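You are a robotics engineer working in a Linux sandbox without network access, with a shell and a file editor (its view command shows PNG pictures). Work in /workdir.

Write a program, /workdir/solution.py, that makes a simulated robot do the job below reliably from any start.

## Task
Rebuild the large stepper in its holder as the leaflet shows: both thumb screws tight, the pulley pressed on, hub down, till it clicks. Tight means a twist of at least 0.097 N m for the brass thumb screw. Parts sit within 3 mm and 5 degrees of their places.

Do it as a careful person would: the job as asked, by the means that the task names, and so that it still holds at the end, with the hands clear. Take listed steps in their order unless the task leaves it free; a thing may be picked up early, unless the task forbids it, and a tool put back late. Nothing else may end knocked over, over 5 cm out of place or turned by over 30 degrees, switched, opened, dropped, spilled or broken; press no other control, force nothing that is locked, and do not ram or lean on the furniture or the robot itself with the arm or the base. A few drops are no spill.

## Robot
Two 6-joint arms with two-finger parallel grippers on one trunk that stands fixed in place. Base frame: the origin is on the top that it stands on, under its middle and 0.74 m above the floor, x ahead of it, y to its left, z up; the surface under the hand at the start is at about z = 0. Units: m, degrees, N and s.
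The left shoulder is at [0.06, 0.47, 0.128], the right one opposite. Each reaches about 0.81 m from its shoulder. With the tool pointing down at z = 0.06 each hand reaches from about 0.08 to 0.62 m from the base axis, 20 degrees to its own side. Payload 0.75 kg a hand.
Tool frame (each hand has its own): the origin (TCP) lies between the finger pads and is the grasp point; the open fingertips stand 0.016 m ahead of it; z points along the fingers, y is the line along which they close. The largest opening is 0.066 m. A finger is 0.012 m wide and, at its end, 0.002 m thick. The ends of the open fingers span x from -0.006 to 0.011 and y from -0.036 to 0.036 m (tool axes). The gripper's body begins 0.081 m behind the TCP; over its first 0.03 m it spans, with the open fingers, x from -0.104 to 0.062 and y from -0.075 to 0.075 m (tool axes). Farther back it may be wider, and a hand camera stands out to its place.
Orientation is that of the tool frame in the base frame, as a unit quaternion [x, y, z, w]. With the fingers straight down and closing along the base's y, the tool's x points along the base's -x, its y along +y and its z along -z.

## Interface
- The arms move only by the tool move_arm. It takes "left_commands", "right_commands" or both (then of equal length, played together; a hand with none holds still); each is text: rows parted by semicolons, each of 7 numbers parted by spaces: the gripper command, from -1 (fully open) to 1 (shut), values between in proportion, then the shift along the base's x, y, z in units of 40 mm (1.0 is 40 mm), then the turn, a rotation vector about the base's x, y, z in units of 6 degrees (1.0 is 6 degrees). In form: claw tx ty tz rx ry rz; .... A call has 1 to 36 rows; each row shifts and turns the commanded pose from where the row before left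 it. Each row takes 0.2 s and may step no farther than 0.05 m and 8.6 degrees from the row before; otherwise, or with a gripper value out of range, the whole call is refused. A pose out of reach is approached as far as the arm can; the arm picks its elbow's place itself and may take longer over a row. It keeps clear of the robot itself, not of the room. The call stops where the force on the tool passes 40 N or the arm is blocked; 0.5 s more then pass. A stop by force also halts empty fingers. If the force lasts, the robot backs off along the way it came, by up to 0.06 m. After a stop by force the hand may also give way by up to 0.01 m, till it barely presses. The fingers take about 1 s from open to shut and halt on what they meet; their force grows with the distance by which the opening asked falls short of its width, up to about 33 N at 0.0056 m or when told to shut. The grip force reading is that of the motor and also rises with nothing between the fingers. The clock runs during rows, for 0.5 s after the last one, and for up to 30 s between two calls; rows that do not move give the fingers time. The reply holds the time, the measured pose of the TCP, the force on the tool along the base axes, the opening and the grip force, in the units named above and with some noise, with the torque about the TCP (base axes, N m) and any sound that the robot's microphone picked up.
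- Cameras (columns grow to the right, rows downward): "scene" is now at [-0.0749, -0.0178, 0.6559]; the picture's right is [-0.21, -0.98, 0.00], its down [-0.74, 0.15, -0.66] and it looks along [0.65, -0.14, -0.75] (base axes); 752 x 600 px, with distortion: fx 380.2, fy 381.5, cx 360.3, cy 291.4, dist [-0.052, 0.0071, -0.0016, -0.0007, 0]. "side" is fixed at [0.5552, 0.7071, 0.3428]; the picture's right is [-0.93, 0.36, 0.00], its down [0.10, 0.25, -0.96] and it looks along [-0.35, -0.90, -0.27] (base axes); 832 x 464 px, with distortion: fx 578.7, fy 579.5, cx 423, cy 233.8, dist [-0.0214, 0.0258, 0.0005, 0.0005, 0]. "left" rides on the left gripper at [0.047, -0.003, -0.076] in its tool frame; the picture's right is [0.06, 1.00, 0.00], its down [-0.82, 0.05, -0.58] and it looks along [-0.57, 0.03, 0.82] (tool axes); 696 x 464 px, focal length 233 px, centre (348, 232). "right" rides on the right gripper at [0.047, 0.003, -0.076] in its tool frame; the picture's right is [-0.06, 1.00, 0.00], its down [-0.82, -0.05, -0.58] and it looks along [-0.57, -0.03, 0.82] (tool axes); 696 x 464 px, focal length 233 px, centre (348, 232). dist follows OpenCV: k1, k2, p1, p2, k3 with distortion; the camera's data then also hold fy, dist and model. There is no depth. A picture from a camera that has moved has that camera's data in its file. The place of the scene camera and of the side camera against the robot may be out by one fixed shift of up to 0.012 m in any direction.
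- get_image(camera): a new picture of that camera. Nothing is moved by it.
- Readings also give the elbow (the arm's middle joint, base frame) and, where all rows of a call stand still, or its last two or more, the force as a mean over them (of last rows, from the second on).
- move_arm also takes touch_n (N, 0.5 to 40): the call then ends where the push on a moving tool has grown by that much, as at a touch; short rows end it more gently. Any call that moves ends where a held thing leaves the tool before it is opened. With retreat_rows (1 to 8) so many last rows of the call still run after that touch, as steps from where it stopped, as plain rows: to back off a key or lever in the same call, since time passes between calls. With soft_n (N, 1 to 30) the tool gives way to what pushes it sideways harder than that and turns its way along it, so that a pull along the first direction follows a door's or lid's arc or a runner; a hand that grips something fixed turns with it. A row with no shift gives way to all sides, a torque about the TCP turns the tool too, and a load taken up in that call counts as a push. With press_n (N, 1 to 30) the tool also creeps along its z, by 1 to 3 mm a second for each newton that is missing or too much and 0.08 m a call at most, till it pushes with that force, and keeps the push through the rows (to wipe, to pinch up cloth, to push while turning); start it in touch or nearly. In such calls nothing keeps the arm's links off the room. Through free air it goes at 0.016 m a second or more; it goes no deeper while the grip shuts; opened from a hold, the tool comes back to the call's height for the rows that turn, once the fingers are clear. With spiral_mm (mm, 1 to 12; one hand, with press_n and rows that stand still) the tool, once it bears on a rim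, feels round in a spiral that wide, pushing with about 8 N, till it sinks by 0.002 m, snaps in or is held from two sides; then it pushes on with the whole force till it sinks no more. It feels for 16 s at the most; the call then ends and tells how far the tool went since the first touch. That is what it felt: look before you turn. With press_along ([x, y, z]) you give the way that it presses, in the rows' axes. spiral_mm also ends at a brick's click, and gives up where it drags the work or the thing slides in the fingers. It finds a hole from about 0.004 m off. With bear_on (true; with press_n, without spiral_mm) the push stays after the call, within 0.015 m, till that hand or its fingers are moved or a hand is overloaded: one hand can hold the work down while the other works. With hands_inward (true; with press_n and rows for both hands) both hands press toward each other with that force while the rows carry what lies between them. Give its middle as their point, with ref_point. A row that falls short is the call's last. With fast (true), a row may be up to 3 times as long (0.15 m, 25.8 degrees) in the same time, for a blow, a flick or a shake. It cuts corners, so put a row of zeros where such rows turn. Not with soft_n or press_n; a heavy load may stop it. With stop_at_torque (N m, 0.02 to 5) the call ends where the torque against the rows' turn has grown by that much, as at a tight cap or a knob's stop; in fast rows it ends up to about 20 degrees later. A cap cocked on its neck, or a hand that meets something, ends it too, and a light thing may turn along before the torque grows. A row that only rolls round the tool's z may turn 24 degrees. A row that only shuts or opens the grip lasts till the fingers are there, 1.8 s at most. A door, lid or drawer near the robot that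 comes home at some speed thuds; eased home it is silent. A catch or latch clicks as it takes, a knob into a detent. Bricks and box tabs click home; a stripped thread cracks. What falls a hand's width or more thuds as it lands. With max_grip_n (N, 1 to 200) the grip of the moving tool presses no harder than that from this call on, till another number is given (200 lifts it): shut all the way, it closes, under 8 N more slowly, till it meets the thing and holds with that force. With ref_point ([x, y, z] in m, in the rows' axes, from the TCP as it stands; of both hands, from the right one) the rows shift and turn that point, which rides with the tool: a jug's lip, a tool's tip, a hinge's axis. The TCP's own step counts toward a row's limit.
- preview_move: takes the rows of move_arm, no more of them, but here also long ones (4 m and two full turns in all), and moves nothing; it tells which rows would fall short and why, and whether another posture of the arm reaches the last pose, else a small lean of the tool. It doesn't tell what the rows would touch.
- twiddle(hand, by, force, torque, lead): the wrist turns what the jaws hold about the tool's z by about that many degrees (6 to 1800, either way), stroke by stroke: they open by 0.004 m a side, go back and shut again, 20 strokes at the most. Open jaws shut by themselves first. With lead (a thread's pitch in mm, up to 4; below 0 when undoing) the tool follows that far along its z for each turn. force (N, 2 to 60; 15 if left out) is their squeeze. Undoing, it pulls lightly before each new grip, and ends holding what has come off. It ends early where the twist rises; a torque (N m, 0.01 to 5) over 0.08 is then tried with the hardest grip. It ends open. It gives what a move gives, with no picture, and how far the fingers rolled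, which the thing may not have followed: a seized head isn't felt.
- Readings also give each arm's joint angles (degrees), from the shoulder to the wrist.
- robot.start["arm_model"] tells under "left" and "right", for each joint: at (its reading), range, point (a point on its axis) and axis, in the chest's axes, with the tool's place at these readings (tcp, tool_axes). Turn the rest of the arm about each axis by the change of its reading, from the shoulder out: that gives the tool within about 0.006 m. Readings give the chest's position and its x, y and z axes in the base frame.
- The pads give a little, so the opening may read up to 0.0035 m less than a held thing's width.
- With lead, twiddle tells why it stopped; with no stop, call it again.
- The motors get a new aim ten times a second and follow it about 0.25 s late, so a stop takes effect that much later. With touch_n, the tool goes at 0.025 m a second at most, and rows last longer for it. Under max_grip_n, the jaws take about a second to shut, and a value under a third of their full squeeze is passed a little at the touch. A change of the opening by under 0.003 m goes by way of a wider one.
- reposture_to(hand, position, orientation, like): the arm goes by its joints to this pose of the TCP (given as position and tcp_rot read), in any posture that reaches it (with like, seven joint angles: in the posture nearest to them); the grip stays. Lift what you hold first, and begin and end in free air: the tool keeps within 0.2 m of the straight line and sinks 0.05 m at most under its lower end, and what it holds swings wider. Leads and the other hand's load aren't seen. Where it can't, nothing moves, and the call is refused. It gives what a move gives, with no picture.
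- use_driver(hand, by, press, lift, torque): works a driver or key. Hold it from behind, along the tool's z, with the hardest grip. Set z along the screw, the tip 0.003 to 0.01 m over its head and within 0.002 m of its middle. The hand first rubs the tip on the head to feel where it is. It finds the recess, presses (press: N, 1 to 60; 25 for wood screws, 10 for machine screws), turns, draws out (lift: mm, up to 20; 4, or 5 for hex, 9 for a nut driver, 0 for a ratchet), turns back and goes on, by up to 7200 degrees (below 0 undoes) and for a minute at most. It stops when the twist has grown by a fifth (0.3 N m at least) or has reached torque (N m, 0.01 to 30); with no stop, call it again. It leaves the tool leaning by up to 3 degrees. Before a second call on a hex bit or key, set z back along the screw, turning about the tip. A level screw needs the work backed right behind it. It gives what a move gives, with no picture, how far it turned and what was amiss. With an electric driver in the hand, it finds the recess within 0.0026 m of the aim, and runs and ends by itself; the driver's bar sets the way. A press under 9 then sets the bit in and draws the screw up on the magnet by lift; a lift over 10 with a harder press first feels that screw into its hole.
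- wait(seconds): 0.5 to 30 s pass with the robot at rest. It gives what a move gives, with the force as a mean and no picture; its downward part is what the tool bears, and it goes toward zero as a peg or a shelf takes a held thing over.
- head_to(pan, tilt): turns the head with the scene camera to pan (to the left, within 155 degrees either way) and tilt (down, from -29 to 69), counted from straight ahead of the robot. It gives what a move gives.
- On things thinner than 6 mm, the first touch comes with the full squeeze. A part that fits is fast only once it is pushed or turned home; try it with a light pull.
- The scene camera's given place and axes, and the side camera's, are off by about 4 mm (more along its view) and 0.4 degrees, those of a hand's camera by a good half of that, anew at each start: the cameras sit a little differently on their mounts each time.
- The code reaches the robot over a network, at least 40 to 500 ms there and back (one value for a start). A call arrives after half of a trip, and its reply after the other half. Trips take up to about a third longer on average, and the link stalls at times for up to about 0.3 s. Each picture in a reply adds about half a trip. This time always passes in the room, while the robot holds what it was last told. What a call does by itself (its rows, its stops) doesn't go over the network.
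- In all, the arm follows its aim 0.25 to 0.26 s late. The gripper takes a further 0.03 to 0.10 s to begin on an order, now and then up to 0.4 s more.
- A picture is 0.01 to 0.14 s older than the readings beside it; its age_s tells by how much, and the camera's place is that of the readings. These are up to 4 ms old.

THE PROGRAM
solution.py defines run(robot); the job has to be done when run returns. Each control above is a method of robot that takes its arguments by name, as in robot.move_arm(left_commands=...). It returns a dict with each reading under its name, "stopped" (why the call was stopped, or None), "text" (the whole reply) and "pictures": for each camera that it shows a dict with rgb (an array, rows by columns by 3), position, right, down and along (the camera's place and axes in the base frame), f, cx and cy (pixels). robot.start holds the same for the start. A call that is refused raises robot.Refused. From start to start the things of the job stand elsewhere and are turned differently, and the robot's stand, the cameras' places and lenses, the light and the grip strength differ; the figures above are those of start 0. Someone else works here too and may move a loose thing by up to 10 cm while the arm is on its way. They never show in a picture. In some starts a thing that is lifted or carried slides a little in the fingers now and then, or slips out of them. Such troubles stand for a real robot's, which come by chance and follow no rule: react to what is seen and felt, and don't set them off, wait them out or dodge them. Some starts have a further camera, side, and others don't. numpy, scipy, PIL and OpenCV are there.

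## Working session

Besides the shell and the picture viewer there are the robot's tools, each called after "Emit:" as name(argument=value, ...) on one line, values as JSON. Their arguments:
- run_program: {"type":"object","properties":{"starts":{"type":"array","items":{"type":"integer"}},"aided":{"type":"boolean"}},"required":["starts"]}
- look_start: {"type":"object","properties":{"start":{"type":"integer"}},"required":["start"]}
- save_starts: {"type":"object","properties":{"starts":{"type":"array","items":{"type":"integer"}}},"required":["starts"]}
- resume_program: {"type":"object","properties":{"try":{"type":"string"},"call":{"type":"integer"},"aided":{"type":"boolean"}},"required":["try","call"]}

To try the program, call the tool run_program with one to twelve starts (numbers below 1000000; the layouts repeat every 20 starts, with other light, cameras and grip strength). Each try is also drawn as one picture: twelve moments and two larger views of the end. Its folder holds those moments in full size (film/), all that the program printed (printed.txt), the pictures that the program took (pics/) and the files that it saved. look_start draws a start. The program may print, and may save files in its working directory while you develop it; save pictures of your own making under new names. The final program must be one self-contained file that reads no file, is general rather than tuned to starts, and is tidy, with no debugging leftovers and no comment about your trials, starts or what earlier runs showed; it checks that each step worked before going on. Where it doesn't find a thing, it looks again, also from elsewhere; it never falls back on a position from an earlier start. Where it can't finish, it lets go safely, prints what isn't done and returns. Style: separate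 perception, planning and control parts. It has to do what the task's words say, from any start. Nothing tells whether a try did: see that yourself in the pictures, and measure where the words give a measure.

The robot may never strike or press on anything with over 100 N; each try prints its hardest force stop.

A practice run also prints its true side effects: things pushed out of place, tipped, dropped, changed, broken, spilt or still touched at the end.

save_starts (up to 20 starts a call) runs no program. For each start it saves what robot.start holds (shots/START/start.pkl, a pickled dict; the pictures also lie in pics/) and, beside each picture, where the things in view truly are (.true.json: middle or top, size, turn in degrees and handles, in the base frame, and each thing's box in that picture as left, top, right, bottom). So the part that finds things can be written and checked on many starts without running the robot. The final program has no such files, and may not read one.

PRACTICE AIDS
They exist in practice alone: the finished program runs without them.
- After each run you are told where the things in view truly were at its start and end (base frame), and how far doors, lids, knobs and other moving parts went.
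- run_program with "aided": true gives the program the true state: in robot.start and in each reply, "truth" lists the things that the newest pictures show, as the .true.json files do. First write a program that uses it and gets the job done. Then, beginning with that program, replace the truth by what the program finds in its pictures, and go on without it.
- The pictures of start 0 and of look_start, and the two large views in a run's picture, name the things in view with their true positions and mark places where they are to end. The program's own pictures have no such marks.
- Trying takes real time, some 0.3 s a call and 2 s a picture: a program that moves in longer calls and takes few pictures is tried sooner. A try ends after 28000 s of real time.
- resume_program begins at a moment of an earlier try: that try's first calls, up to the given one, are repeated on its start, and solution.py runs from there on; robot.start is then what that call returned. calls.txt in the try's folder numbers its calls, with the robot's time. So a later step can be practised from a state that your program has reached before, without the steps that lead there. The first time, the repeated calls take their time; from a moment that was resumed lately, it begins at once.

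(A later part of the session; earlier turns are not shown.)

```bash
cd /workdir && cat src/j_job.py
```

```text
# =============================================================================
# The job, part 1: getting about, finding the parts and handling them
# =============================================================================
class Bench:
    """The robot at its table, with all that it believes about the things there."""

    def __init__(self, robot):
        self.robot, self.belief = robot, Belief()
        self.hands = [Hand(self.belief, name, robot.start) for name in ("left", "right")]
        self.arms = {hand: Arm(robot, hand) for hand in self.hands}
        self.things = [Thing(self.belief, kind)
                       for kind in (HOLDER, REAR_CAP, STATOR, ROTOR, FRONT_CAP, SCREW, SCREW, PULLEY)]
        self.holder, self.rear, self.stator, self.rotor, self.front, *self.screws, self.pulley = self.things
        self.eyes = Eyes(robot, self.belief, self.things)
        self.survey = Survey(robot, self.belief, self.things)
        self.parked, self.calibrated, self.sleeves = set(), set(), []
        self.motor_checked = False
        self.in_work = None     # the part last reached for
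        for hand in self.hands:
            self.eyes.calibrate_mount(View(robot.start["pictures"][hand.name]), hand)

    # ---- where the parts belong ----
    def built(self):
        """The holder and what sits in it, from the top down."""
        return [thing for thing in self.things[::-1] if thing.seated] + [self.holder]

    def guide(self, thing):
        return {REAR_CAP: self.holder, STATOR: self.rear, ROTOR: self.stator, FRONT_CAP: self.stator,
                SCREW: self.front, PULLEY: self.rotor}[thing.kind]

    def seat(self, thing, guide=None):
        guide = guide or self.guide(thing)
        while guide is not self.holder and not guide.seated:
            guide = self.guide(guide)
        across = SCREW_HOLES[self.screws.index(thing)] if thing.kind is SCREW else (0, 0)
        return guide.T @ pose(np.r_[across, thing.kind.seat - guide.kind.seat] * MM)

    def height(self, thing):
        """How far a part stands above its seat, in mm."""
        return (inverse(self.seat(thing)) @ thing.T)[2, 3] / MM

    def over_motor(self, thing):
        """Whether any of a part is over the holder's frame."""
        return np.abs(carry(inverse(self.holder.T) @ thing.T, np.vstack(thing.shape.skin))[:, :2]).max(axis=1).min() < 45 * MM

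    def in_bore(self, thing):
        """Whether the stator is round a rotor's body or a screw's shank."""
        return (thing.kind in (ROTOR, SCREW) and self.stator.seated and self.height(thing) < thing.kind.gates[1] - 5
                and np.linalg.norm((thing.T - self.seat(thing))[:2, 3]) < 5 * MM)

    def shake(self):
        """Allows that a touch has moved what is built."""
        for thing in self.built():
            thing.loosen(*{HOLDER: (0.15, 0.1), REAR_CAP: (1, 0.2), FRONT_CAP: (1, 1)}.get(thing.kind, (0, 0.3)))

    # ---- getting about ----
    def held_by(self, hand):
        return [thing for thing in self.things if thing.parent is hand]

    def obstacles(self, but=None):
        bodies = [(carry(thing.T, corners), 0.0 if thing.identified else 4 * MM)
                  for thing in self.things if thing.found and thing is not but and not thing.held for corners in thing.shape.skin]
        fixed = [carry(T, SLEEVE.skin[0]) for T in self.sleeves] + self.survey.clutter + [TRUNK]
        return Obstacles(bodies + [(corners, 0.0) for corners in fixed], self.survey.leaflet)

    def planner(self, thing):
        return Planner(self.hands, thing.kind, self.seat(thing), self.obstacles(but=thing), self.survey.places)

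    def travel(self, hand, goal):
        self.parked.discard(hand)
        self.arms[hand].travel(goal, [carry(inverse(hand.T) @ thing.T, np.vstack(thing.shape.skin)) for thing in self.held_by(hand)])

    def park(self, but=None):
        for hand in self.hands:
            if hand is not but and hand not in self.parked:
                side = np.sign(hand.linkage.shoulder[1])
                self.travel(hand, pose((0.33, 0.30 * side, 0.25)) @ tool_pose(-side * 30 * DEG, 0))
                self.parked.add(hand)

    def call_on(self, hand):
        """Clears the other hand away. A hand's first looks, and the first after a trouble, are at the motor."""
        self.park(but=hand)
        if hand not in self.calibrated or not self.motor_checked:
            self.check_motor(hand)
        return self.arms[hand]

    def nearest_hand(self, point):
        return min(self.hands, key=lambda hand: np.linalg.norm(point - hand.linkage.shoulder))

    # ---- looking ----
    def view(self, hand, point, distance, swings=range(-90, 91, 30)):
        """Takes a hand's camera to where it sees a point. Gives whether it could."""
        goal, cost = plan_viewpoint(hand, point, distance + 0.08 * len(self.held_by(hand)), self.obstacles(), swings)
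        if cost == np.inf:
            return False
        if not self.held_by(hand):
            self.arms[hand].claw = claw_for(FULL_OPENING)
        self.travel(hand, goal)
        return True

    def watch(self, hand, things):
        """A look that has to show the first of the things. Gives those that it shows."""
        seen = self.eyes.look(hand, things)
        if things[0] not in seen:
            raise Trouble(f"the {things[0].kind.name} isn't where it should be")
        return seen

    def find(self, thing):
        """Looks over the table from the head, and then with each hand from several places, till the thing shows."""
        self.park()
        for pan in 0, 20, -20:
            if not thing.found:
                self.survey.from_head(pan)
        for x, y in itertools.product((0.27, 0.48), (0.05, -0.05, 0.25, -0.25)) if self.survey.leaflet else ():
            point = np.array([x, y, 0.0])
            hand = self.nearest_hand(point)
            if not thing.found:
                self.park(but=hand)
                if self.view(hand, point, 0.2):
                    self.survey.from_hand(self.eyes.picture(hand), hand)
        if not thing.found:
            self.survey.refuted.clear()
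            raise Trouble(f"the {thing.kind.name} isn't to be seen")

    def inspect(self, hand, thing):
        """Makes sure from close by of a thing that was seen from afar."""
        point = thing.middle
        point[2] = max(carry(thing.T, Z * 0.7 * thing.kind.height * MM)[2], BOARD_HEIGHT + 0.7 * thing.kind.height * MM)
        for swings, margin in ((-30, 0, 30), 0.02), ((60, 90), 0.015), ((-60, -90), 0.0):
            if self.view(hand, point, 0.075, swings) and self.eyes.identify(hand, thing, margin):
                return self.eyes.assume_level(thing)
        self.survey.refute(thing)
        raise Trouble(f"the {thing.kind.name} isn't where it was seen")

    def check_motor(self, hand):
        """Looks at what is built from several sides, which also shows the arm's errors."""
        built, seen = self.built(), set()
        middle = carry(self.holder.T, Z * MM * max(thing.kind.seat + thing.kind.height for thing in built) / 2)
        for swings, distance in ((-60, -45, -30), 0.15), ((30, 45, 60), 0.12), ((-15, 0, 15), 0.10):
            if self.view(hand, middle, distance, swings):
                seen.update(self.eyes.look(hand, built[::-1]))
            missing = [] if self.held_by(hand) else [
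                thing for k, thing in enumerate(built[:-1])
                if thing not in seen and (thing.kind is SCREW or not seen.intersection(built[:k]))]
            if hand in self.calibrated and self.holder in seen and not missing:
                break
        if self.holder not in seen:
            self.holder.lose()
            raise Trouble("the holder isn't where it was seen")
        self.holder.identified = self.motor_checked = True
        self.calibrated.add(hand)
        for thing in missing:
            self.doubt(thing)
        if missing:
            raise Trouble(f"the {missing[0].kind.name} has left its place")

    def doubt(self, thing):
        """A part is no longer known to be where it was. Over the motor it is looked for there first."""
        if not self.over_motor(thing):
            return thing.lose()
        in_bore, seat = self.in_bore(thing), self.seat(thing)
        T = seat @ turn(Z * yaw_of(inverse(seat) @ thing.T)) if thing.held or in_bore else thing.T
        thing.set_loose(T, spread((1, 1, 5), 1) if in_bore else spread((4, 4, 8), 6))

    # ---- taking and leaving ----
    def align(self, hand, work, goal, watched, across, along, enough=lambda: False):
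        """Brings the frame work() to goal(), looks and corrects till it is within so many mm."""
        for _ in range(3):
            if enough():
                return
            self.arms[hand].bring(work(), goal())
            self.watch(hand, watched)
            error = to_twist(inverse(goal()) @ work())
            if np.linalg.norm(error[:2]) + abs(error[5]) * 15 * MM < across * MM and abs(error[2]) < along * MM:
                return

    def align_grip(self, hand, thing, grip, above, watched, across, along):
        touch = pose(grip.touch, thing.T[:3, :3].T)
        self.align(hand, lambda: hand.T @ inverse(grip.T) @ touch, lambda: raised(thing.T @ touch, above),
                   [thing, *watched], across, along)

    def reach_for(self, hand, thing, grip, opening, watched=()):
        """Comes down on a thing from above till it lies between the open fingers."""
        above = overhang(thing.shape, thing.T, thing.T @ grip.T) + 5 * MM
        self.arms[hand].claw = claw_for(opening)
        self.travel(hand, raised(thing.T @ grip.T, above + 0.015))
        self.watch(hand, [thing, *watched])
        self.align_grip(hand, thing, grip, above, watched, 2.2, 4)
        self.align_grip(hand, thing, grip, 0.0, watched, 1.6, 1.5)

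    def pick(self, thing, plan):
        hand, arm, kind = plan.hand, self.call_on(plan.hand), thing.kind
        self.in_work = thing
        self.reach_for(hand, thing, plan.grip, plan.grip.approach_opening)
        arm.set_opening(0)
        if abs(hand.opening - plan.grip.width + MM) > 4 * MM:
            raise Trouble(f"the fingers missed the {kind.name}")
        if thing.shape is SLEEVED_SCREW:
            self.sleeves.append(thing.T)
            thing.shape = kind.shape
        rest, touch = thing.T, carry(inverse(hand.T) @ thing.T, plan.grip.touch)
        thing.attach(hand, spread(1.2, 1.5))
        arm.slack.load, arm.heard = kind.mass, ""
        arm.move(raised(hand.T, (45 if kind is SCREW else 25) * MM), 0.008)
        thing.loosen(1, 2)
        self.check_hold(hand, thing)
        if kind is not SCREW and carry(hand.T, touch)[2] - carry(thing.T, plan.grip.touch)[2] > 5 * MM:
            self.set_down(hand, thing, rest)
            raise Trouble(f"the {kind.name} has slid in the fingers")

    def check_hold(self, hand, thing, others=()):
        if hand.opening < 3 * MM:
            raise Trouble(f"the {thing.kind.name} has left the fingers")
        thing.guided = self.in_bore(thing)
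        thing.loosen(0.2, 0.3)
        return self.watch(hand, [thing, *others])

    def let_go(self, hand, thing):
        """Opens the fingers and draws them clear of a thing."""
        arm = self.arms[hand]
        arm.slack.load = 0.0
        arm.relax()
        arm.set_opening(release_opening(hand.opening + MM))
        arm.move(raised(hand.T, overhang(thing.shape, thing.T, hand.T) + 0.02), 0.008)

    def set_down(self, hand, thing, goal):
        self.arms[hand].bring(thing.T, raised(goal, -4 * MM), 0.003, free=False)
        thing.attach(None, spread(2, 3))
        self.let_go(hand, thing)
        self.watch(hand, [thing])
        self.eyes.assume_level(thing)

    def put_down(self, hand, thing):
        """Leaves a held part where it can be taken again: on the table, or a screw in its sleeve."""
        putting = self.planner(thing).putting(hand, inverse(thing.T) @ hand.T, hand.opening)
        if putting:
            goal, rim = putting[1], 0.0
        elif thing.kind is SCREW and self.sleeves:
            sleeve = self.sleeves.pop()
            goal, rim = standing(*sleeve[:3, 3], yaw_of(thing.T)), 34 * MM
        else:
            raise Trouble(f"there is no place to put the {thing.kind.name}")
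        self.travel(hand, raised(goal, rim + 0.025) @ inverse(thing.T) @ hand.T)
        self.check_hold(hand, thing)
        self.align(hand, lambda: thing.T, lambda: raised(goal, rim + 0.008), [thing], 1.0 if rim else 3, 3)
        self.set_down(hand, thing, goal)

    def make_sure_of(self, thing):
        if not thing.found:
            self.find(thing)
        if not thing.identified:
            plan = self.planner(thing).transfer(thing.T)
            hand = plan.hand if plan else self.nearest_hand(thing.middle)
            self.call_on(hand)
            self.inspect(hand, thing)

    def shift(self, thing):
        """Moves a part to a better place on the table, and stands it up if that can be done."""
        if not thing.held:
            self.make_sure_of(thing)
            plan = self.planner(thing).relay(thing.T)
            if plan is None:
                raise Trouble(f"no hand can take the {thing.kind.name}")
            self.pick(thing, plan)
        self.put_down(thing.parent, thing)

    def recover(self):
        """Draws the hands back, with what they still hold, and looks over the table anew."""
        for hand, arm in self.arms.items():
            for thing in self.held_by(hand):
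                thing.loosen(2, 3)
                if hand.opening < 3 * MM:
                    self.doubt(thing)
                    self.in_work = None
            if not self.held_by(hand):
                arm.slack.load = 0.0
                if arm.claw > 0.99:
                    arm.set_opening(release_opening(hand.opening + 0.005))
            if hand not in self.parked:
                arm.move(raised(hand.T, 0.04), 0.006)
        if self.in_work and self.in_work.found and not self.in_work.parent:
            self.doubt(self.in_work)
        self.in_work, self.motor_checked = None, False
        self.park()
        self.survey.from_head(0)


# =============================================================================
# The job, part 2: building the motor
# =============================================================================
class Job(Bench):
    TRIES = 6                   # at each step
    PECKS = 8                   # at each gate
    PITCH = 0.8                 # mm, of a thumb screw
    RUN_DOWN = 2240 * DEG       # takes a screw that rests on its thread just down to the cap
    STROKE = 320 * DEG
    TIGHT = 0.097               # N m
    RESISTING = 0.06            # a mean twist that no free screw shows

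    def __init__(self, robot):
        super().__init__(robot)
        self.turns_left, self.twists, self.free_twists = {}, {}, {hand: [] for hand in self.hands}
        self.clicked = False
        self.setbacks = Counter()

    # ---- setting a part in ----
    def sits(self, thing):
        """Whether a part is down on its seat, and turned so that the screws can pass."""
        kind, off = thing.kind, inverse(self.seat(thing)) @ thing.T
        askew = abs(wrap(yaw_of(off), 2 * np.pi / kind.symmetry)) if kind.symmetry else 0.0
        return (abs(self.height(thing)) < (8 if kind is SCREW else np.clip(kind.gates[-1] / 2, 1.6, 3))
                and np.linalg.norm(off[:2, 3]) < 3 * MM and tilt_of(off) < 5 * DEG
                and askew < (1.8 if kind is STATOR else 4) * DEG and (self.clicked or kind is not PULLEY))

    def settle(self, thing, down=True):
        """Takes in that a part is in its place: level, within its play and, if it is down, at its height."""
        guide, seat, kind = self.guide(thing), self.seat(thing), thing.kind
        lean, depth = 0.3 if kind in (ROTOR, SCREW) else 0.1, 0.1 if down and kind is not SCREW else 20
        thing.attach(guide, spread(0.3, 0.3) if down else spread((1, 1, 1.5), 1))
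        yaw = yaw_of(inverse(seat) @ thing.T)
        thing.relabel(turn(-Z * (np.round(yaw / np.pi) * np.pi if kind.symmetry else yaw)))
        sitting = inverse(guide.T) @ seat @ turn(Z * yaw_of(inverse(seat) @ thing.T))
        self.belief.update(self.belief.get(thing), sitting, np.linalg.inv(spread((kind.play, kind.play, depth), (lean, lean, 1e3))))

    def lower(self, hand, thing, goal):
        """Lowers a held part towards a goal where it may meet something, and looks how far it got."""
        self.arms[hand].bring(thing.T, goal, 0.003, free=False)
        self.shake()
        self.check_hold(hand, thing, self.built())

    def pass_gate(self, hand, thing, gate, over):
        """Pecks at an opening till a held part has entered it; over(height, aside) gives poses on its axis."""
        inside = lambda: self.height(thing) < max(gate - 2.5, 1.3)
        lead = np.zeros(2)
        for peck in range(self.PECKS):
            search = 0.2 * peck * (peck > 1) * np.array([np.cos(2.4 * peck), np.sin(2.4 * peck)])
            aside = lead + search
            if peck or gate == thing.kind.gates[0]:
                self.align(hand, lambda: thing.T, lambda: over(gate + 5, aside), [thing, *self.built()], 1.3, 3.5, inside)
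            elif self.height(thing) > gate + 9:
                self.lower(hand, thing, over(gate + 4))
            if not inside():
                self.lower(hand, thing, over(gate - 6, aside))
            if not inside() and self.height(thing) < gate - 1.5 and tilt_of(inverse(self.seat(thing)) @ thing.T) < 1.5 * DEG:
                self.lower(hand, thing, over(gate - 9, aside))
            if inside():
                return
            off = inverse(self.seat(thing)) @ thing.T
            towards_free_side = np.clip(off[:2, 2] / (5 * DEG), -0.6, 0.6)
            lead = np.clip(lead + 0.35 * (search - off[:2, 3] / MM) + towards_free_side, -2, 2)
        raise Trouble(f"the {thing.kind.name} doesn't go in")

    def thread(self, screw):
        """Takes in that a screw passes through its hole in the front cap."""
        point = self.front.estimate().inverse() @ screw.estimate() @ pose(Z * (SCREW.gates[0] - 3 - self.height(screw)) * MM)
        miss = np.r_[np.array(SCREW_HOLES[self.screws.index(screw)]) * MM - point.T[:2, 3], 0]
        if np.linalg.norm(miss) > 6 * MM:
            raise Trouble("the thumb screw isn't in its hole")
        self.belief.update(point, pose(miss) @ point.T, np.diag([1, 1, 0, 0, 0, 0]) / (0.4 * MM) ** 2)

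    def pass_stator(self, hand, screw, yaw):
        """Steers the loose front cap, by the screw that is in it, till the stator's hole takes the screw."""
        gate, lead = SCREW.gates[1], np.zeros(3)
        over = lambda height: pose(lead) @ self.seat(screw, self.stator) @ pose(Z * height * MM) @ turn(Z * yaw)
        self.thread(screw)
        self.lower(hand, screw, over(gate + 5))
        for _ in range(2 * self.PECKS):
            self.thread(screw)
            if self.height(screw) < gate - 2.5:
                return
            around = self.stator.T[:3, :3] @ unit([1, -1, 0])
            askew = around * (around @ (self.seat(screw, self.stator) - self.seat(screw))[:3, 3])
            if np.linalg.norm(askew) < 0.6 * MM and self.height(screw) > gate + 1.5:
                lead = 0.5 * lead
                self.lower(hand, screw, over(gate - 5))
            else:
                lead = askew + unit(askew) * min(np.linalg.norm(askew), 0.7 * MM)
                self.lower(hand, screw, over(gate + 4))
        raise Trouble("the thumb screw doesn't go into the stator")

    def press_home(self, hand, pulley, over):
        """Presses harder and harder till the click is heard."""
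        for depth in 5, 9, 13, 17, 22:
            if "snap" not in self.arms[hand].heard:
                self.lower(hand, pulley, over(-depth))
        self.clicked = "snap" in self.arms[hand].heard

    def set_in(self, hand, thing, yaw):
        kind = thing.kind
        over = lambda height, aside=(0, 0): self.seat(thing) @ pose(np.r_[aside, height] * MM) @ turn(Z * yaw)
        self.travel(hand, over(kind.gates[0] + ARRIVAL) @ inverse(thing.T) @ hand.T)
        if len(self.check_hold(hand, thing, self.built())) < 2:
            raise Trouble("the holder isn't where it was")
        for gate in kind.gates[:1 if kind is SCREW else None]:
            self.pass_gate(hand, thing, gate, over)
        if kind is SCREW:
            self.pass_stator(hand, thing, yaw)
            for height in 20, 1:
                self.lower(hand, thing, over(height))
                self.thread(thing)
        elif kind is PULLEY:
            self.press_home(hand, thing, over)
        elif self.height(thing) > 1:
            self.lower(hand, thing, over(-5))

    def install(self, thing):
        """Takes a part one move nearer to its seat: onto it, or else to where it can be taken well."""
        if not thing.held:
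            self.make_sure_of(thing)
            if self.sits(thing):
                return self.settle(thing)
            plan = self.planner(thing).transfer(thing.T)
            if plan is None:
                self.setbacks[self.install, thing] += 0.5
                return self.shift(thing)
            self.pick(thing, plan)
        hand = thing.parent
        cost, yaw = self.planner(thing).setting(hand, inverse(thing.T) @ hand.T, hand.opening)
        if cost == np.inf or (thing.tries >= 2 and thing.kind is not SCREW):
            self.setbacks[self.install, thing] += 0.5
            return self.put_down(hand, thing)
        thing.tries += 1
        self.call_on(hand)
        self.in_work = thing
        self.set_in(hand, thing, yaw)
        thing.attach(None, spread(0.7, 1.0))
        if thing.kind in (ROTOR, SCREW):
            self.settle(thing, down=False)
        self.let_go(hand, thing)
        self.shake()
        self.watch(hand, [thing] + [other for other in self.built() if other is not thing])
        if not self.sits(thing):
            thing.attach(None, 0.0)
            raise Trouble(f"the {thing.kind.name} isn't down on its seat")
        self.settle(thing)
        self.turns_left[thing] = self.RUN_DOWN
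        self.twists.pop(thing, None)

    # ---- tightening ----
    def grip_head(self, hand, screw, stance, roll, squeeze):
        """Takes hold of a screw's head with the wrist rolled to that angle. The wrist rolls there above the shaft."""
        arm = self.arms[hand]
        roll -= hand.angles_for(screw.T @ twist_grip(*stance, 0.0, 0.0).T)[5]
        grip = twist_grip(*stance, roll, 1.5 if squeeze < 20 else PAD_MIDDLE)
        back = hand.angles_for(screw.T @ grip.T)[5] - hand.angles[5]
        if np.linalg.norm((hand.T - screw.T @ grip.T)[:3, 3]) > 0.015:
            self.reach_for(hand, screw, grip, TWIST_OPENING, [self.front])
        else:
            if abs(back) > 5 * DEG:
                arm.move(raised(hand.T, 0.022), 0.008, still=0)
                arm.roll(back)
                self.align_grip(hand, screw, grip, 0.014, [self.front], 2.6, 6)
            self.align_grip(hand, screw, grip, 0.0, [self.front], 1.6, 2)
        arm.set_opening(0, squeeze)
        if abs(hand.opening - grip.width + MM) > 3 * MM:
            raise Trouble("the fingers missed the thumb screw")

    def leave_head(self, hand, screw):
        self.arms[hand].set_opening(TWIST_OPENING)
        self.belief.loosen(screw, spread((0, 0, 0.7), 0))
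        self.shake()

    def run_down(self, hand, screw, stance):
        """Spins a screw in with long strokes. The grip is light, so that it slips once the head is down."""
        arm = self.arms[hand]
        while self.turns_left[screw] > 2 * arm.FEEL:
            stroke = min(self.STROKE, self.turns_left[screw])
            self.grip_head(hand, screw, stance, -self.STROKE / 2, 10)
            self.turns_left[screw] -= stroke
            arm.roll(stroke - arm.FEEL)
            self.free_twists[hand].append(arm.feel())
            self.leave_head(hand, screw)

    def firm_turn(self, hand, screw, stance):
        """One hard grip, turned till the screw resists or the fingers wander on its head. Gives the last twists felt."""
        arm, free, twists = self.arms[hand], np.mean(self.free_twists[hand] or [0.1]), []
        self.grip_head(hand, screw, stance, hand.angles[5] if hand.angles[5] < 20 * DEG else -self.STROKE / 2, 200)
        pad = np.array([PAD_MIDDLE, 0, FINGERTIP]) * MM
        gripped = carry(hand.T, pad)
        for _ in range(7):
            twists.append(arm.feel() - free)
            resists = len(twists) > 2 and np.mean(twists[-3:]) > self.RESISTING
            if resists or np.linalg.norm(carry(hand.T, pad) - gripped) > 3 * MM:
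                break
        self.leave_head(hand, screw)
        return twists[-2:]

    def tighten(self, screw):
        """Runs a screw down, then wrenches it with hard grips, each of which draws it a little tighter."""
        plan = plan_twist(self.hands, screw, self.obstacles(but=screw))
        if plan is None:
            raise Trouble("no hand can turn the thumb screw")
        _, hand, *stance = plan
        arm, grips_felt = self.call_on(hand), []
        self.turns_left.setdefault(screw, 0.0)
        self.run_down(hand, screw, stance)
        for _ in range(12):
            twists = self.firm_turn(hand, screw, stance)
            if grips_felt or np.mean(twists) > self.RESISTING:
                grips_felt.append(twists)
            elif self.height(screw) > 1.3:
                self.turns_left[screw] = (self.height(screw) - 0.7) / self.PITCH * 2 * np.pi
                break
            twist = np.concatenate(grips_felt[-4:]).mean() if len(grips_felt) >= 4 else 0.0
            if twist >= (self.TIGHT if len(grips_felt) < 8 else self.RESISTING):
                self.twists[screw] = twist
                return arm.move(raised(hand.T, 0.03), 0.008)
        raise Trouble("the thumb screw doesn't get tight")

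    # ---- the order of things ----
    def finish(self, holder):
        self.park(but=self.nearest_hand(holder.middle))
        self.check_motor(self.nearest_hand(holder.middle))

    def steps_left(self):
        """The leaflet's steps that aren't done, each as a method and its part."""
        return ([(self.install, thing) for thing in self.things[1:-1] if not thing.seated]
                + [(self.tighten, screw) for screw in self.screws if screw not in self.twists or not screw.seated]
                + [(self.install, self.pulley)] * (not self.pulley.seated))

    def next_step(self):
        if not self.holder.found:
            return self.find, self.holder
        steps = self.steps_left()
        if not steps:
            return None if self.motor_checked else (self.finish, self.holder)
        in_the_way = [thing for thing in self.things[1:] if thing is not steps[0][1]
                      and thing.found and not thing.seated and (thing.held or self.over_motor(thing))]
        return (self.shift, in_the_way[0]) if in_the_way else steps[0]

    def attempt(self, method, *arguments):
        try:
            method(*arguments)
        except (Trouble, self.robot.Refused) as trouble:
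            print("Trouble:", trouble)
            return False
        return True

    def run(self):
        fine = True
        while (step := self.next_step()) and self.setbacks[step] < self.TRIES:
            left = len(self.steps_left())
            fine = self.attempt(*step) if fine else self.attempt(self.recover)
            self.setbacks[step] += 0.1 if fine else 1
            self.motor_checked &= not left or bool(self.steps_left())
        self.wind_up()

    def wind_up(self):
        """Leaves nothing in the hands, draws them clear and tells what isn't done."""
        for hand in self.hands:
            for thing in self.held_by(hand):
                if not self.attempt(self.put_down, hand, thing) and thing.held:
                    print(f"The {thing.kind.name} is still in the {hand.name} hand.")
            if not self.held_by(hand) and self.arms[hand].claw > 0.99:
                self.attempt(self.arms[hand].set_opening, release_opening(hand.opening + 0.005))
        self.attempt(self.park)
        for method, thing in self.steps_left():
            print(f"Not done: {method.__name__} the {thing.kind.name}.")
        for twist in self.twists.values():
            if twist < self.TIGHT:
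                print(f"A thumb screw is down, but its twist read only {twist:.3f} N m.")


def run(robot):
    Job(robot).run()
```

```bash
cd /workdir && cat src/f_eyes.py src/f_survey.py
```

```text
# =============================================================================
# Perception, part 3: following the things with the hands' cameras
# =============================================================================
FIT_FLOOR = spread(0.15, 0.15)      # no fit is trusted more than this


def merit(fit):
    return fit.support * min(1.0, fit.visible / 20) - 0.004 * fit.surprise ** 2


def locate(view, shape, prior, covariance, screens, moves=(np.eye(4),), round_=False):
    """The best fit of a shape anywhere that the prior allows; moves are leans or slides to search from."""
    corners = np.vstack(shape.skin)
    size = np.linalg.norm(corners, axis=1).max()
    across = np.eye(3) - np.outer(*[unit(prior[:3, :3].T @ prior[:3, 3])] * 2)
    reach = 3 * np.sqrt(np.linalg.eigvalsh(across @ covariance[:3, :3] @ across)[-1])
    spin = 0.0 if round_ else 2.5 * np.sqrt(covariance[5, 5])
    pixel = np.linalg.norm(prior[:3, 3]) / view.focal
    if reach + spin * size < 4 * pixel and len(moves) == 1:
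        return fit_edges(view, shape, prior, covariance, screens=screens, reaches=(5, 3, 2.5))
    step = 5 * pixel / size
    yaws = np.arange(-int(spin / step), int(spin / step) + 1) * step
    found = [search_shifts(view, shape, prior @ move @ turn(Z * yaw), reach, screens) for yaw in yaws for move in moves]
    starts = [prior] + [T for _, T in sorted(found, key=lambda entry: -entry[0])[:2 + len(moves) // 4]]
    return max((fit_edges(view, shape, prior, covariance, start, screens) for start in starts), key=merit)


def guises(thing):
    """How a thing seen from afar may truly rest: its shape and its pose in the believed frame."""
    if thing.kind.symmetry:
        return [(thing.shape, turn(Z * quarter * np.pi / 2)) for quarter in range(4 // thing.kind.symmetry)]
    return [(thing.shape, np.eye(4))] + thing.guises


def wobbles(kind, T, leaning):
    """Moves, in its own frame, to search for a resting thing from. It may lean on the edge of something."""
    if kind.symmetry and leaning:
        return [turn(12 * DEG * np.array([np.cos(a), np.sin(a), 0])) for a in np.arange(8) * np.pi / 4]
    if abs(T[2, 2]) > 0.7:
        return [np.eye(4)]
    across = unit(np.cross(Z, T[:3, 2]))
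    return [turned_about(T, kind.middle(T), (Z * yaw + across * pitch) * DEG)
            for yaw in (0, -7, 7, -14, 14) for pitch in ((-14, -7, 7, 14) if leaning else (0,))]


def shaft_side(view, T, screens):
    """Near 1 if a rotor at T shows its shaft's streaks of light, near -1 if they show at its other end, 0 if unsure."""
    streaks = []
    for end in T, T @ END_FOR_END:
        points = carry(end, np.outer(np.linspace(64, 82, 13), Z * MM))
        pixels = view.project(points)
        clear = view.holds(pixels, 10)
        for shape, place, margin in [(ROTOR.shape, T, -5.3 * MM), *screens]:
            clear &= ~shape.hides(carry(inverse(place), points), inverse(place)[:3, 3], margin)
        if clear.sum() < 5:
            return 0.0
        across = unit(pixels[-1] - pixels[0])[::-1] * [1, -1] * view.focal * MM / points[:, 2].mean()
        tones = view.sample(view.tones[..., 0], pixels[clear, None] + np.linspace(-5, 5, 15)[:, None] * across)
        streaks.append(np.abs(np.median(np.diff(tones, axis=1), axis=0)).sum() + view.faint)
    return (streaks[0] - streaks[1]) / sum(streaks)


class Eyes:
    """Takes pictures with the hands' cameras and brings the belief up to date."""
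    CONVINCING = 0.55       # the merit of a fit that is believed anywhere
    PASSABLE = 0.45         # and of one that is believed where the thing was expected

    def __init__(self, robot, belief, things):
        self.robot, self.belief, self.things = robot, belief, things

    def picture(self, hand):
        view = View(self.robot.get_image(camera=hand.name)["pictures"][hand.name])
        hand.note_reading(view.place @ inverse(hand.given_mount))
        return view

    def calibrate_mount(self, view, hand):
        """Finds how the camera sits on the hand from where the fingers show."""
        seen = hand.state("mount").inverse()
        fit = fit_edges(view, fingers_shape(hand.opening), seen.T, self.belief.covariance(seen), reaches=(14, 8, 4, 2.5))
        if fit.support > 0.75:
            self.belief.update(seen, fit.T, fit.information, spread(0.1, 0.05), fit.pull)
        return fit.support > 0.75

    def screens(self, hand, thing):
        """What may hide a thing: the fingers and the things next to it."""
        to_camera = inverse(hand.camera().T)
        near = [other for other in self.things if other is not thing and other.found
                and (other.parent is hand or np.linalg.norm(other.T[:3, 3] - thing.T[:3, 3]) < 0.12)]
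        return [(fingers_shape(hand.opening), to_camera @ hand.T, 0.8 * MM)] + [
            (other.shape, to_camera @ other.T, 0.0 if other.parent or other.kind is HOLDER else 1 * MM)
            for other in near]

    def fit(self, view, hand, thing, doubt=0.0, guise=None, **options):
        shape, label = guise or (thing.shape, np.eye(4))
        seen = hand.camera().inverse() @ thing.estimate() @ label
        return locate(view, shape, seen.T, self.belief.covariance(seen) + FIT_FLOOR + doubt,
                      self.screens(hand, thing), round_=not thing.kind.symmetry, **options)

    def accept(self, hand, thing, fit):
        if merit(fit) < (self.PASSABLE if fit.visible > 40 else self.CONVINCING):
            return False
        self.belief.update(hand.camera().inverse() @ thing.estimate(), fit.T, fit.information, FIT_FLOOR, fit.pull)
        return True

    def measure(self, view, hand, thing):
        """Finds a thing where it should be, unless it shows clearly better a little way off."""
        fit, moved = self.fit(view, hand, thing), None
        if thing.held:
            searches = ((1.5, 2), 0.95, 0.035, [np.eye(4)]), ((5, 7), 0.7, 0.1, thing.slides())
        else:
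            searches = ((4, 5), 0.7, 0.1, [np.eye(4)]),
        for doubt, content, gain, moves in searches:
            if merit(fit) < content and fit.visible > 25:
                wider = self.fit(view, hand, thing, thing.freedom(*doubt), moves=moves)
                if merit(wider) > max(merit(fit) + gain, self.CONVINCING) and wider.visible > 25:
                    fit, moved = wider, doubt
        if moved:
            thing.loosen(*np.array(moved) * max(1.0, fit.surprise / 2))
        return self.accept(hand, thing, fit)

    def look(self, hand, things):
        """One picture. Gives those of the things that it shows."""
        view = self.picture(hand)
        return [thing for thing in things if self.measure(view, hand, thing)]

    def identify(self, hand, thing, margin):
        """The first close look: which way round does the thing rest, and does it lean?"""
        view, kind = self.picture(hand), thing.kind
        options = guises(thing)
        doubts = [0.0] + [0.0 if kind.symmetry else kind.resting_doubt(thing.T @ label, 4, 8) for _, label in options[1:]]
        for leaning in False, True:
            fits = [self.fit(view, hand, thing, doubt, (shape, label), moves=wobbles(kind, thing.T @ label, leaning))
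                    for (shape, label), doubt in zip(options, doubts)]
            merits = np.array([merit(fit) for fit in fits])
            if merits.max() > 0.7:
                break
        best = int(np.argmax(merits))
        if merit(fits[best]) < self.CONVINCING or (merits > merits[best] - margin).sum() > 1:
            return False
        thing.shape, label = options[best]
        thing.relabel(label)
        self.belief.loosen(thing, doubts[best])
        thing.identified = self.accept(hand, thing, fits[best])
        return True

    def assume_level(self, thing):
        """If a thing seems to stand level, on the table or on a board, it does."""
        T = thing.T
        sigma = np.sqrt(np.diag(self.belief.covariance(thing.estimate())))
        if tilt_of(T) < 2 * DEG + 2 * sigma[3:5].max() < 7 * DEG:
            level = standing(*T[:3, 3], yaw_of(T))
            self.belief.update(thing.estimate(), level, np.diag([0, 0, 0, 1, 1, 0]) / (0.25 * DEG) ** 2)


# =============================================================================
# Perception, part 4: finding the things anywhere on the table
# =============================================================================
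# Against the table top's colour: brightness, red over blue, green over both; then how far each varies.
PAINTS = {"table": ((-0.05, 0.0, 0.0), (0.35, 0.045, 0.02)), "wood": ((0.05, 0.46, 0.02), (0.35, 0.12, 0.025)),
          "paper": ((0.32, 0.23, -0.02), (0.12, 0.04, 0.02)), "silver": ((0.1, 0.15, -0.045), (0.3, 0.045, 0.02)),
          "steel": ((-0.5, 0.13, -0.045), (0.3, 0.06, 0.025)), "black": ((-1.2, 0.15, -0.04), (0.3, 0.2, 0.06)),
          "copper": ((-0.85, 0.6, -0.05), (0.35, 0.2, 0.05)), "orange": ((-0.2, 1.1, -0.03), (0.35, 0.25, 0.05)),
          "brass": ((-0.3, 1.05, 0.19), (0.5, 0.3, 0.07)), "blue": ((-0.7, -0.75, -0.06), (0.5, 0.25, 0.06))}
RUDDY, BRIGHT, DULL = ("copper", "orange"), ("silver", "paper", "steel"), ("steel", "black", "silver")


def patch(radii, heights):
    return np.array([(*point, z) for z in heights for radius in radii for point in circle(radius, count=12)[0]]) * MM


def frame_patch():
    points = rectangle(65.4, 65.4, count=8)[0]
    return np.c_[points, np.full(len(points), 15.5)][(points[:, 1] > -32) | (np.abs(points[:, 0]) > 13)] * MM


# Points of each kind, the paints that show there and their usual share. A kind is spotted by its first entry.
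COATS = {HOLDER: [(frame_patch(), RUDDY, 0.8), (patch([3], [14]) - Y * 32.7 * MM, DULL, 0.8)],
         STATOR: [(patch([19, 22], [37]), RUDDY, 0.35), (patch([11, 24], [20, 38]), RUDDY + ("black",), 0.8)],
         REAR_CAP: [(patch([12, 24], [15]), BRIGHT, 0.9)],
         FRONT_CAP: [(patch([12, 24], [17]), BRIGHT, 0.9)],
         ROTOR: [(patch([5, 11], [17, 29, 41]), DULL, 0.9)],
         SCREW: [(patch([2, 4], [70, 76]), ("brass",), 0.7)],
         PULLEY: [(patch([3, 7], [6, 14]), ("blue",), 0.8)]}


@dataclass
class Leaflet:
    """The leaflet leans back from its foot. T lies in the middle of the foot, with x pointing back."""
    T: np.ndarray
    WIDTH, LEAN = 0.43, 36 * DEG

    def clearance(self, points):
        behind, aside, height = np.moveaxis(carry(inverse(self.T), points), -1, 0)
        return np.maximum(height * np.sin(self.LEAN) - behind * np.cos(self.LEAN), np.abs(aside) - self.WIDTH / 2 - 0.02)


class Chart:
    """The paints in a picture, which can be looked up at any place over the table."""
    CELL = 3 * MM
    GRID = np.stack(np.meshgrid(np.arange(0.06, 0.68, CELL), np.arange(-0.46, 0.46, CELL), 0.0, indexing="ij"), axis=-1)[:, :, 0]

    def __init__(self, view, camera):
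        self.view, self.to_camera = view, inverse(camera)
        red, green, blue = np.moveaxis(np.log(cv2.GaussianBlur(view.rgb, (0, 0), 0.7) + 8), 2, 0)
        tones = np.dstack([(red + green + blue) / 3, red - blue, green - (red + blue) / 2])
        pixels = self.pixels(self.GRID[:140:2, 20:-20:2])
        top = view.sample(tones, pixels)[view.holds(pixels)]
        top = top[top[:, 0] > np.percentile(top[:, 0], 90) - 0.6]
        tones -= np.median(top[top[:, 1] < np.percentile(top[:, 1], 15) + 0.07], axis=0)
        odds = {name: (1 + (((tones - np.float32(mean)) / np.float32(deviation)) ** 2).sum(axis=2) / 6) ** -4.5
                for name, (mean, deviation) in PAINTS.items()}
        total = sum(odds.values()) + 1e-6
        self.paints = {name: value / total for name, value in odds.items()}

    def pixels(self, points):
        return self.view.project(carry(self.to_camera, points))

    def share(self, paints, points):
        """How much of these paints shows at a grid of points."""
        pixels = self.pixels(points)
        return sum(self.view.sample(self.paints[name], pixels) for name in paints) * self.view.holds(pixels, 0)

    def coat(self, kind, T):
        """How well the paints fit a kind at that pose, from 0 to 1."""
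        return np.prod([min(1.0, self.share(paints, carry(T, points)[None]).mean() / usual) ** 0.5
                        for points, paints, usual in COATS[kind]])

    def explain(self, shape, T, paints):
        """Fades a thing's paints where it stands, so that they aren't taken for something else."""
        covered = np.zeros(self.view.size[::-1], np.uint8)
        for corners in shape.skin:
            outline = np.round(np.clip(self.pixels(carry(T, corners)), -4000, 4000)).astype(np.int32)
            cv2.fillConvexPoly(covered, cv2.convexHull(outline), 1)
        for name in set(paints):
            self.paints[name][cv2.dilate(covered, np.ones((3, 3))) > 0] *= 0.3

    def spots(self, kind, height, allowed, count=5):
        """Where, at that height, the kind's paint shows most."""
        grid, size = self.GRID + Z * height, 2 * int(kind.girth * 0.45 * MM / self.CELL) + 1
        shown = self.share(COATS[kind][0][1], grid)
        score = cv2.blur(shown, (size, size)) - 0.75 * cv2.blur(shown, (2 * size + 3, 2 * size + 3))
        peaks = (score >= cv2.dilate(score, np.ones((size + 4, size + 4)))) & (score > 0.05) & allowed
        return grid[peaks][np.argsort(-score[peaks])][:count]

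    def leaflet(self):
        """The longest straight line with paper behind it and none before it."""
        best = (-np.inf,)
        for yaw in np.arange(-20, 20.1, 1.5) * DEG:
            T = standing(0.37, 0, 0, yaw) @ pose(-X * 0.37)
            paper = self.share(("paper", "silver"), carry(T, self.GRID + X * 0.1))
            step = cv2.filter2D(paper, -1, np.r_[-np.ones(5), 0, np.ones(5)][:, None] / 5)
            row = int(np.argmax(step.sum(axis=1)))
            if step[row].sum() > best[0]:
                best = step[row].sum(), T, row, paper[row:row + 20].max(axis=0, initial=0) * (step[row] > 0.3)
        length, T, row, shown = best
        covered = np.convolve(shown > 0.4, np.ones(int(Leaflet.WIDTH / self.CELL)), "same")
        middle = self.GRID[row, covered > covered.max() - 1.5].mean(axis=0)
        return Leaflet(T @ pose(middle + X * 0.1)) if length * self.CELL > 0.12 else None

    def free_places(self, allowed):
        """Places on the bare table or a bare board, each with the room round it."""
        places = []
        for paint, height in ("table", 0.0), ("wood", BOARD_HEIGHT):
            grid = self.GRID + Z * height
            bare = (cv2.blur(self.share((paint,), grid), (3, 3)) > 0.5) & allowed
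            room = cv2.distanceTransform(np.pad(bare, 1).astype(np.uint8), cv2.DIST_L2, 5)[1:-1, 1:-1] * self.CELL
            places += [entry for entry in zip(grid[::12, ::12].reshape(-1, 3), room[::12, ::12].ravel()) if entry[1] > 0.025]
        return places

    def clutter(self, height=0.09):
        """The upper corners of whatever large stands beside the work."""
        covered = (self.share(("table", "wood"), self.GRID) < 0.3) & (np.abs(self.GRID[..., 1]) > 0.385)
        outlines = cv2.findContours(covered.astype(np.uint8), cv2.RETR_EXTERNAL, cv2.CHAIN_APPROX_SIMPLE)[0]
        return [self.GRID[outline[:, 0, 1], outline[:, 0, 0]] + Z * height for outline in outlines
                if cv2.contourArea(outline) * self.CELL ** 2 > 15e-4]


@dataclass
class Sighting:
    kind: Kind
    shape: Shape
    T: np.ndarray
    support: float          # by the picture's edges
    score: float = 0.0      # with its paints and earlier disappointments weighed in

    @property
    def middle(self):
        return self.kind.middle(self.T)

    def near(self, point, distance):
        return np.linalg.norm((self.middle - point)[:2]) < distance


def sightings(chart, kind, allowed, screens):
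    """Every place in a picture where a kind might stand or lie."""
    view, camera, found = chart.view, inverse(chart.to_camera), []
    reach = min(16.0, 0.35 * kind.girth) * MM
    for tipped in (0.0,) if kind.symmetry else (0.0, np.pi / 2):
        shape = SLEEVED_SCREW if kind is SCREW and not tipped else kind.shape
        yaws = np.arange(0, 360, 12) if tipped else np.arange(0, 360 // kind.symmetry, 8) if kind.symmetry else np.zeros(1)
        height = carry(kind.on_table((0, 0), 0, tipped), COATS[kind][0][0])[:, 2].mean()
        for spot in chart.spots(kind, height, allowed):
            priors = [kind.on_table(spot, yaw * DEG, tipped) for yaw in yaws]
            tried = [(*search_shifts(view, shape, chart.to_camera @ prior, reach, screens, 1.0 + 0.5 * bool(kind.symmetry)), prior)
                     for prior in priors]
            tried.sort(key=lambda entry: -entry[0] - 0.5 * chart.coat(kind, camera @ entry[1]))
            for _, start, prior in tried[:6 if tipped else 3]:
                fit = fit_edges(view, shape, chart.to_camera @ prior, kind.resting_doubt(prior, 12, 8), start, screens, (3, 2.5))
                usual = 0.85 if tipped else 1.0
                found.append(Sighting(kind, shape, camera @ fit.T, usual * (fit.support - 0.004 * fit.surprise ** 2)))
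    return found


class Survey:
    """Finds roughly where the loose things are, in pictures of the whole table."""
    SURE, LIKELY = 0.62, 0.35       # the scores that replace a belief, and that start one
    ORDER = (HOLDER, STATOR, REAR_CAP, FRONT_CAP, PULLEY, SCREW, ROTOR)

    def __init__(self, robot, belief, things):
        self.robot, self.belief, self.things = robot, belief, things
        self.leaflet, self.places, self.clutter, self.refuted = None, [], [], []
        self.pan = None
        belief.put("head", np.eye(4), spread(7, 0.4))     # the scene camera's error

    def allowed(self):
        """The cells of a chart that the arms can work at."""
        x, y, _ = np.moveaxis(Chart.GRID, -1, 0)
        return ((x > 0.08) & (x < 0.62) & (np.abs(y) < 0.43) & (np.hypot(x - 0.06, np.abs(y) - 0.47) > 0.15)
                & (self.leaflet.clearance(Chart.GRID) > 0))

    def from_head(self, pan):
        """One picture of the scene camera. It has to show the leaflet, which bounds the work."""
        if pan != self.pan:
            self.robot.head_to(pan=pan, tilt=58)
            self.belief.loosen("head", spread(1.5, 0.1))
            self.pan = pan
        view = View(self.robot.get_image(camera="scene")["pictures"]["scene"])
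        camera = self.belief.exact(view.place) @ self.belief.get("head")
        chart = Chart(view, camera.T)
        self.leaflet = self.leaflet or chart.leaflet()
        if self.leaflet:
            self.places, self.clutter = chart.free_places(self.allowed()), chart.clutter()
            self.search(chart, camera, [])

    def from_hand(self, view, hand):
        chart, fingers = Chart(view, hand.camera().T), fingers_shape(hand.opening)
        chart.explain(fingers, hand.T, PAINTS)
        self.search(chart, hand.camera(), [(fingers, chart.to_camera @ hand.T, 0.8 * MM)])

    def refute(self, thing):
        """A close look didn't show the thing where it was believed to be."""
        self.refuted.append((thing.kind, thing.middle))
        thing.lose()

    def search(self, chart, camera, screens):
        """Goes through the kinds, the plainest first. What is found explains its part of the picture."""
        def explain(thing):
            paints = [name for _, names, _ in COATS[thing.kind] for name in names]
            chart.explain(thing.shape, thing.T, paints + list(DULL) * (thing.kind is not PULLEY))
            placed.append(thing)

        def seen(kind):
            if kind not in cache:
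                cache[kind] = sightings(chart, kind, self.allowed(), screens)
            return self.ranked(cache[kind], chart, placed)
        placed, cache = [], {}
        sought = [thing for kind in self.ORDER for thing in self.things
                  if thing.kind is kind and not (thing.identified or thing.parent)]
        for thing in self.things:
            if thing not in sought:
                explain(thing)
        for thing in sought:
            found = seen(thing.kind)
            if thing.kind is REAR_CAP and any(other.kind is FRONT_CAP for other in sought):
                alike = seen(FRONT_CAP)
                found.sort(key=lambda mine: -mine.score - max([other.score for other in alike if not other.near(mine.middle, 0.04)],
                                                              default=0.0))
            if found and found[0].score > (self.SURE if thing.found else self.LIKELY):
                self.take(thing, found, camera)
            if thing.found:
                explain(thing)

    def ranked(self, found, chart, placed):
        """Those of the sightings whose place is still free, the likeliest first."""
        for sighting in found:
            letdowns = sum(kind is sighting.kind and sighting.near(point, 0.015) for kind, point in self.refuted)
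            sighting.score = sighting.support * chart.coat(sighting.kind, sighting.T) * 0.75 ** letdowns
        return sorted((sighting for sighting in found
                       if not any(sighting.near(other.middle, 0.35 * (other.kind.girth + sighting.kind.girth) * MM)
                                  for other in placed if not (other.kind is HOLDER or other.held))),
                      key=lambda sighting: -sighting.score)

    def take(self, thing, found, camera):
        """Believes the first sighting. For a round part, those of its other ways to rest there are kept as guises."""
        kind, best, T = thing.kind, found[0], found[0].T
        lying = tilt_of(T) > 45 * DEG
        prior = kind.on_table(best.middle, np.arctan2(T[1, 2], T[0, 2]) if lying else yaw_of(T), lying * np.pi / 2)
        thing.shape = best.shape
        thing.set_loose(prior, kind.resting_doubt(prior, 60, 30 if kind.symmetry or lying else 0.1))
        sight = unit(T[:3, :3].T @ (best.middle - camera.T[:3, 3]))
        error = spread(1.5, 1.0 if kind is HOLDER else (8, 8, 3) if kind.symmetry else (4, 4, 90))
        error[:3, :3] += np.outer(sight, sight) * (40 * MM) ** 2
        middle = pose(Z * kind.waist * MM)
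        self.belief.update(camera.inverse() @ thing.estimate() @ middle, inverse(camera.T) @ T @ middle, np.linalg.inv(error))
        others = [best]
        for other in found if not kind.symmetry else ():
            distinct = all(angle_between(other.T[:3, 2], known.T[:3, 2]) > 30 * DEG for known in others)
            if distinct and other.near(best.middle, kind.height * MM) and other.score > 0.6 * best.score:
                others.append(other)
        thing.guises = [(other.shape, inverse(T) @ other.T) for other in others[1:4]]
```

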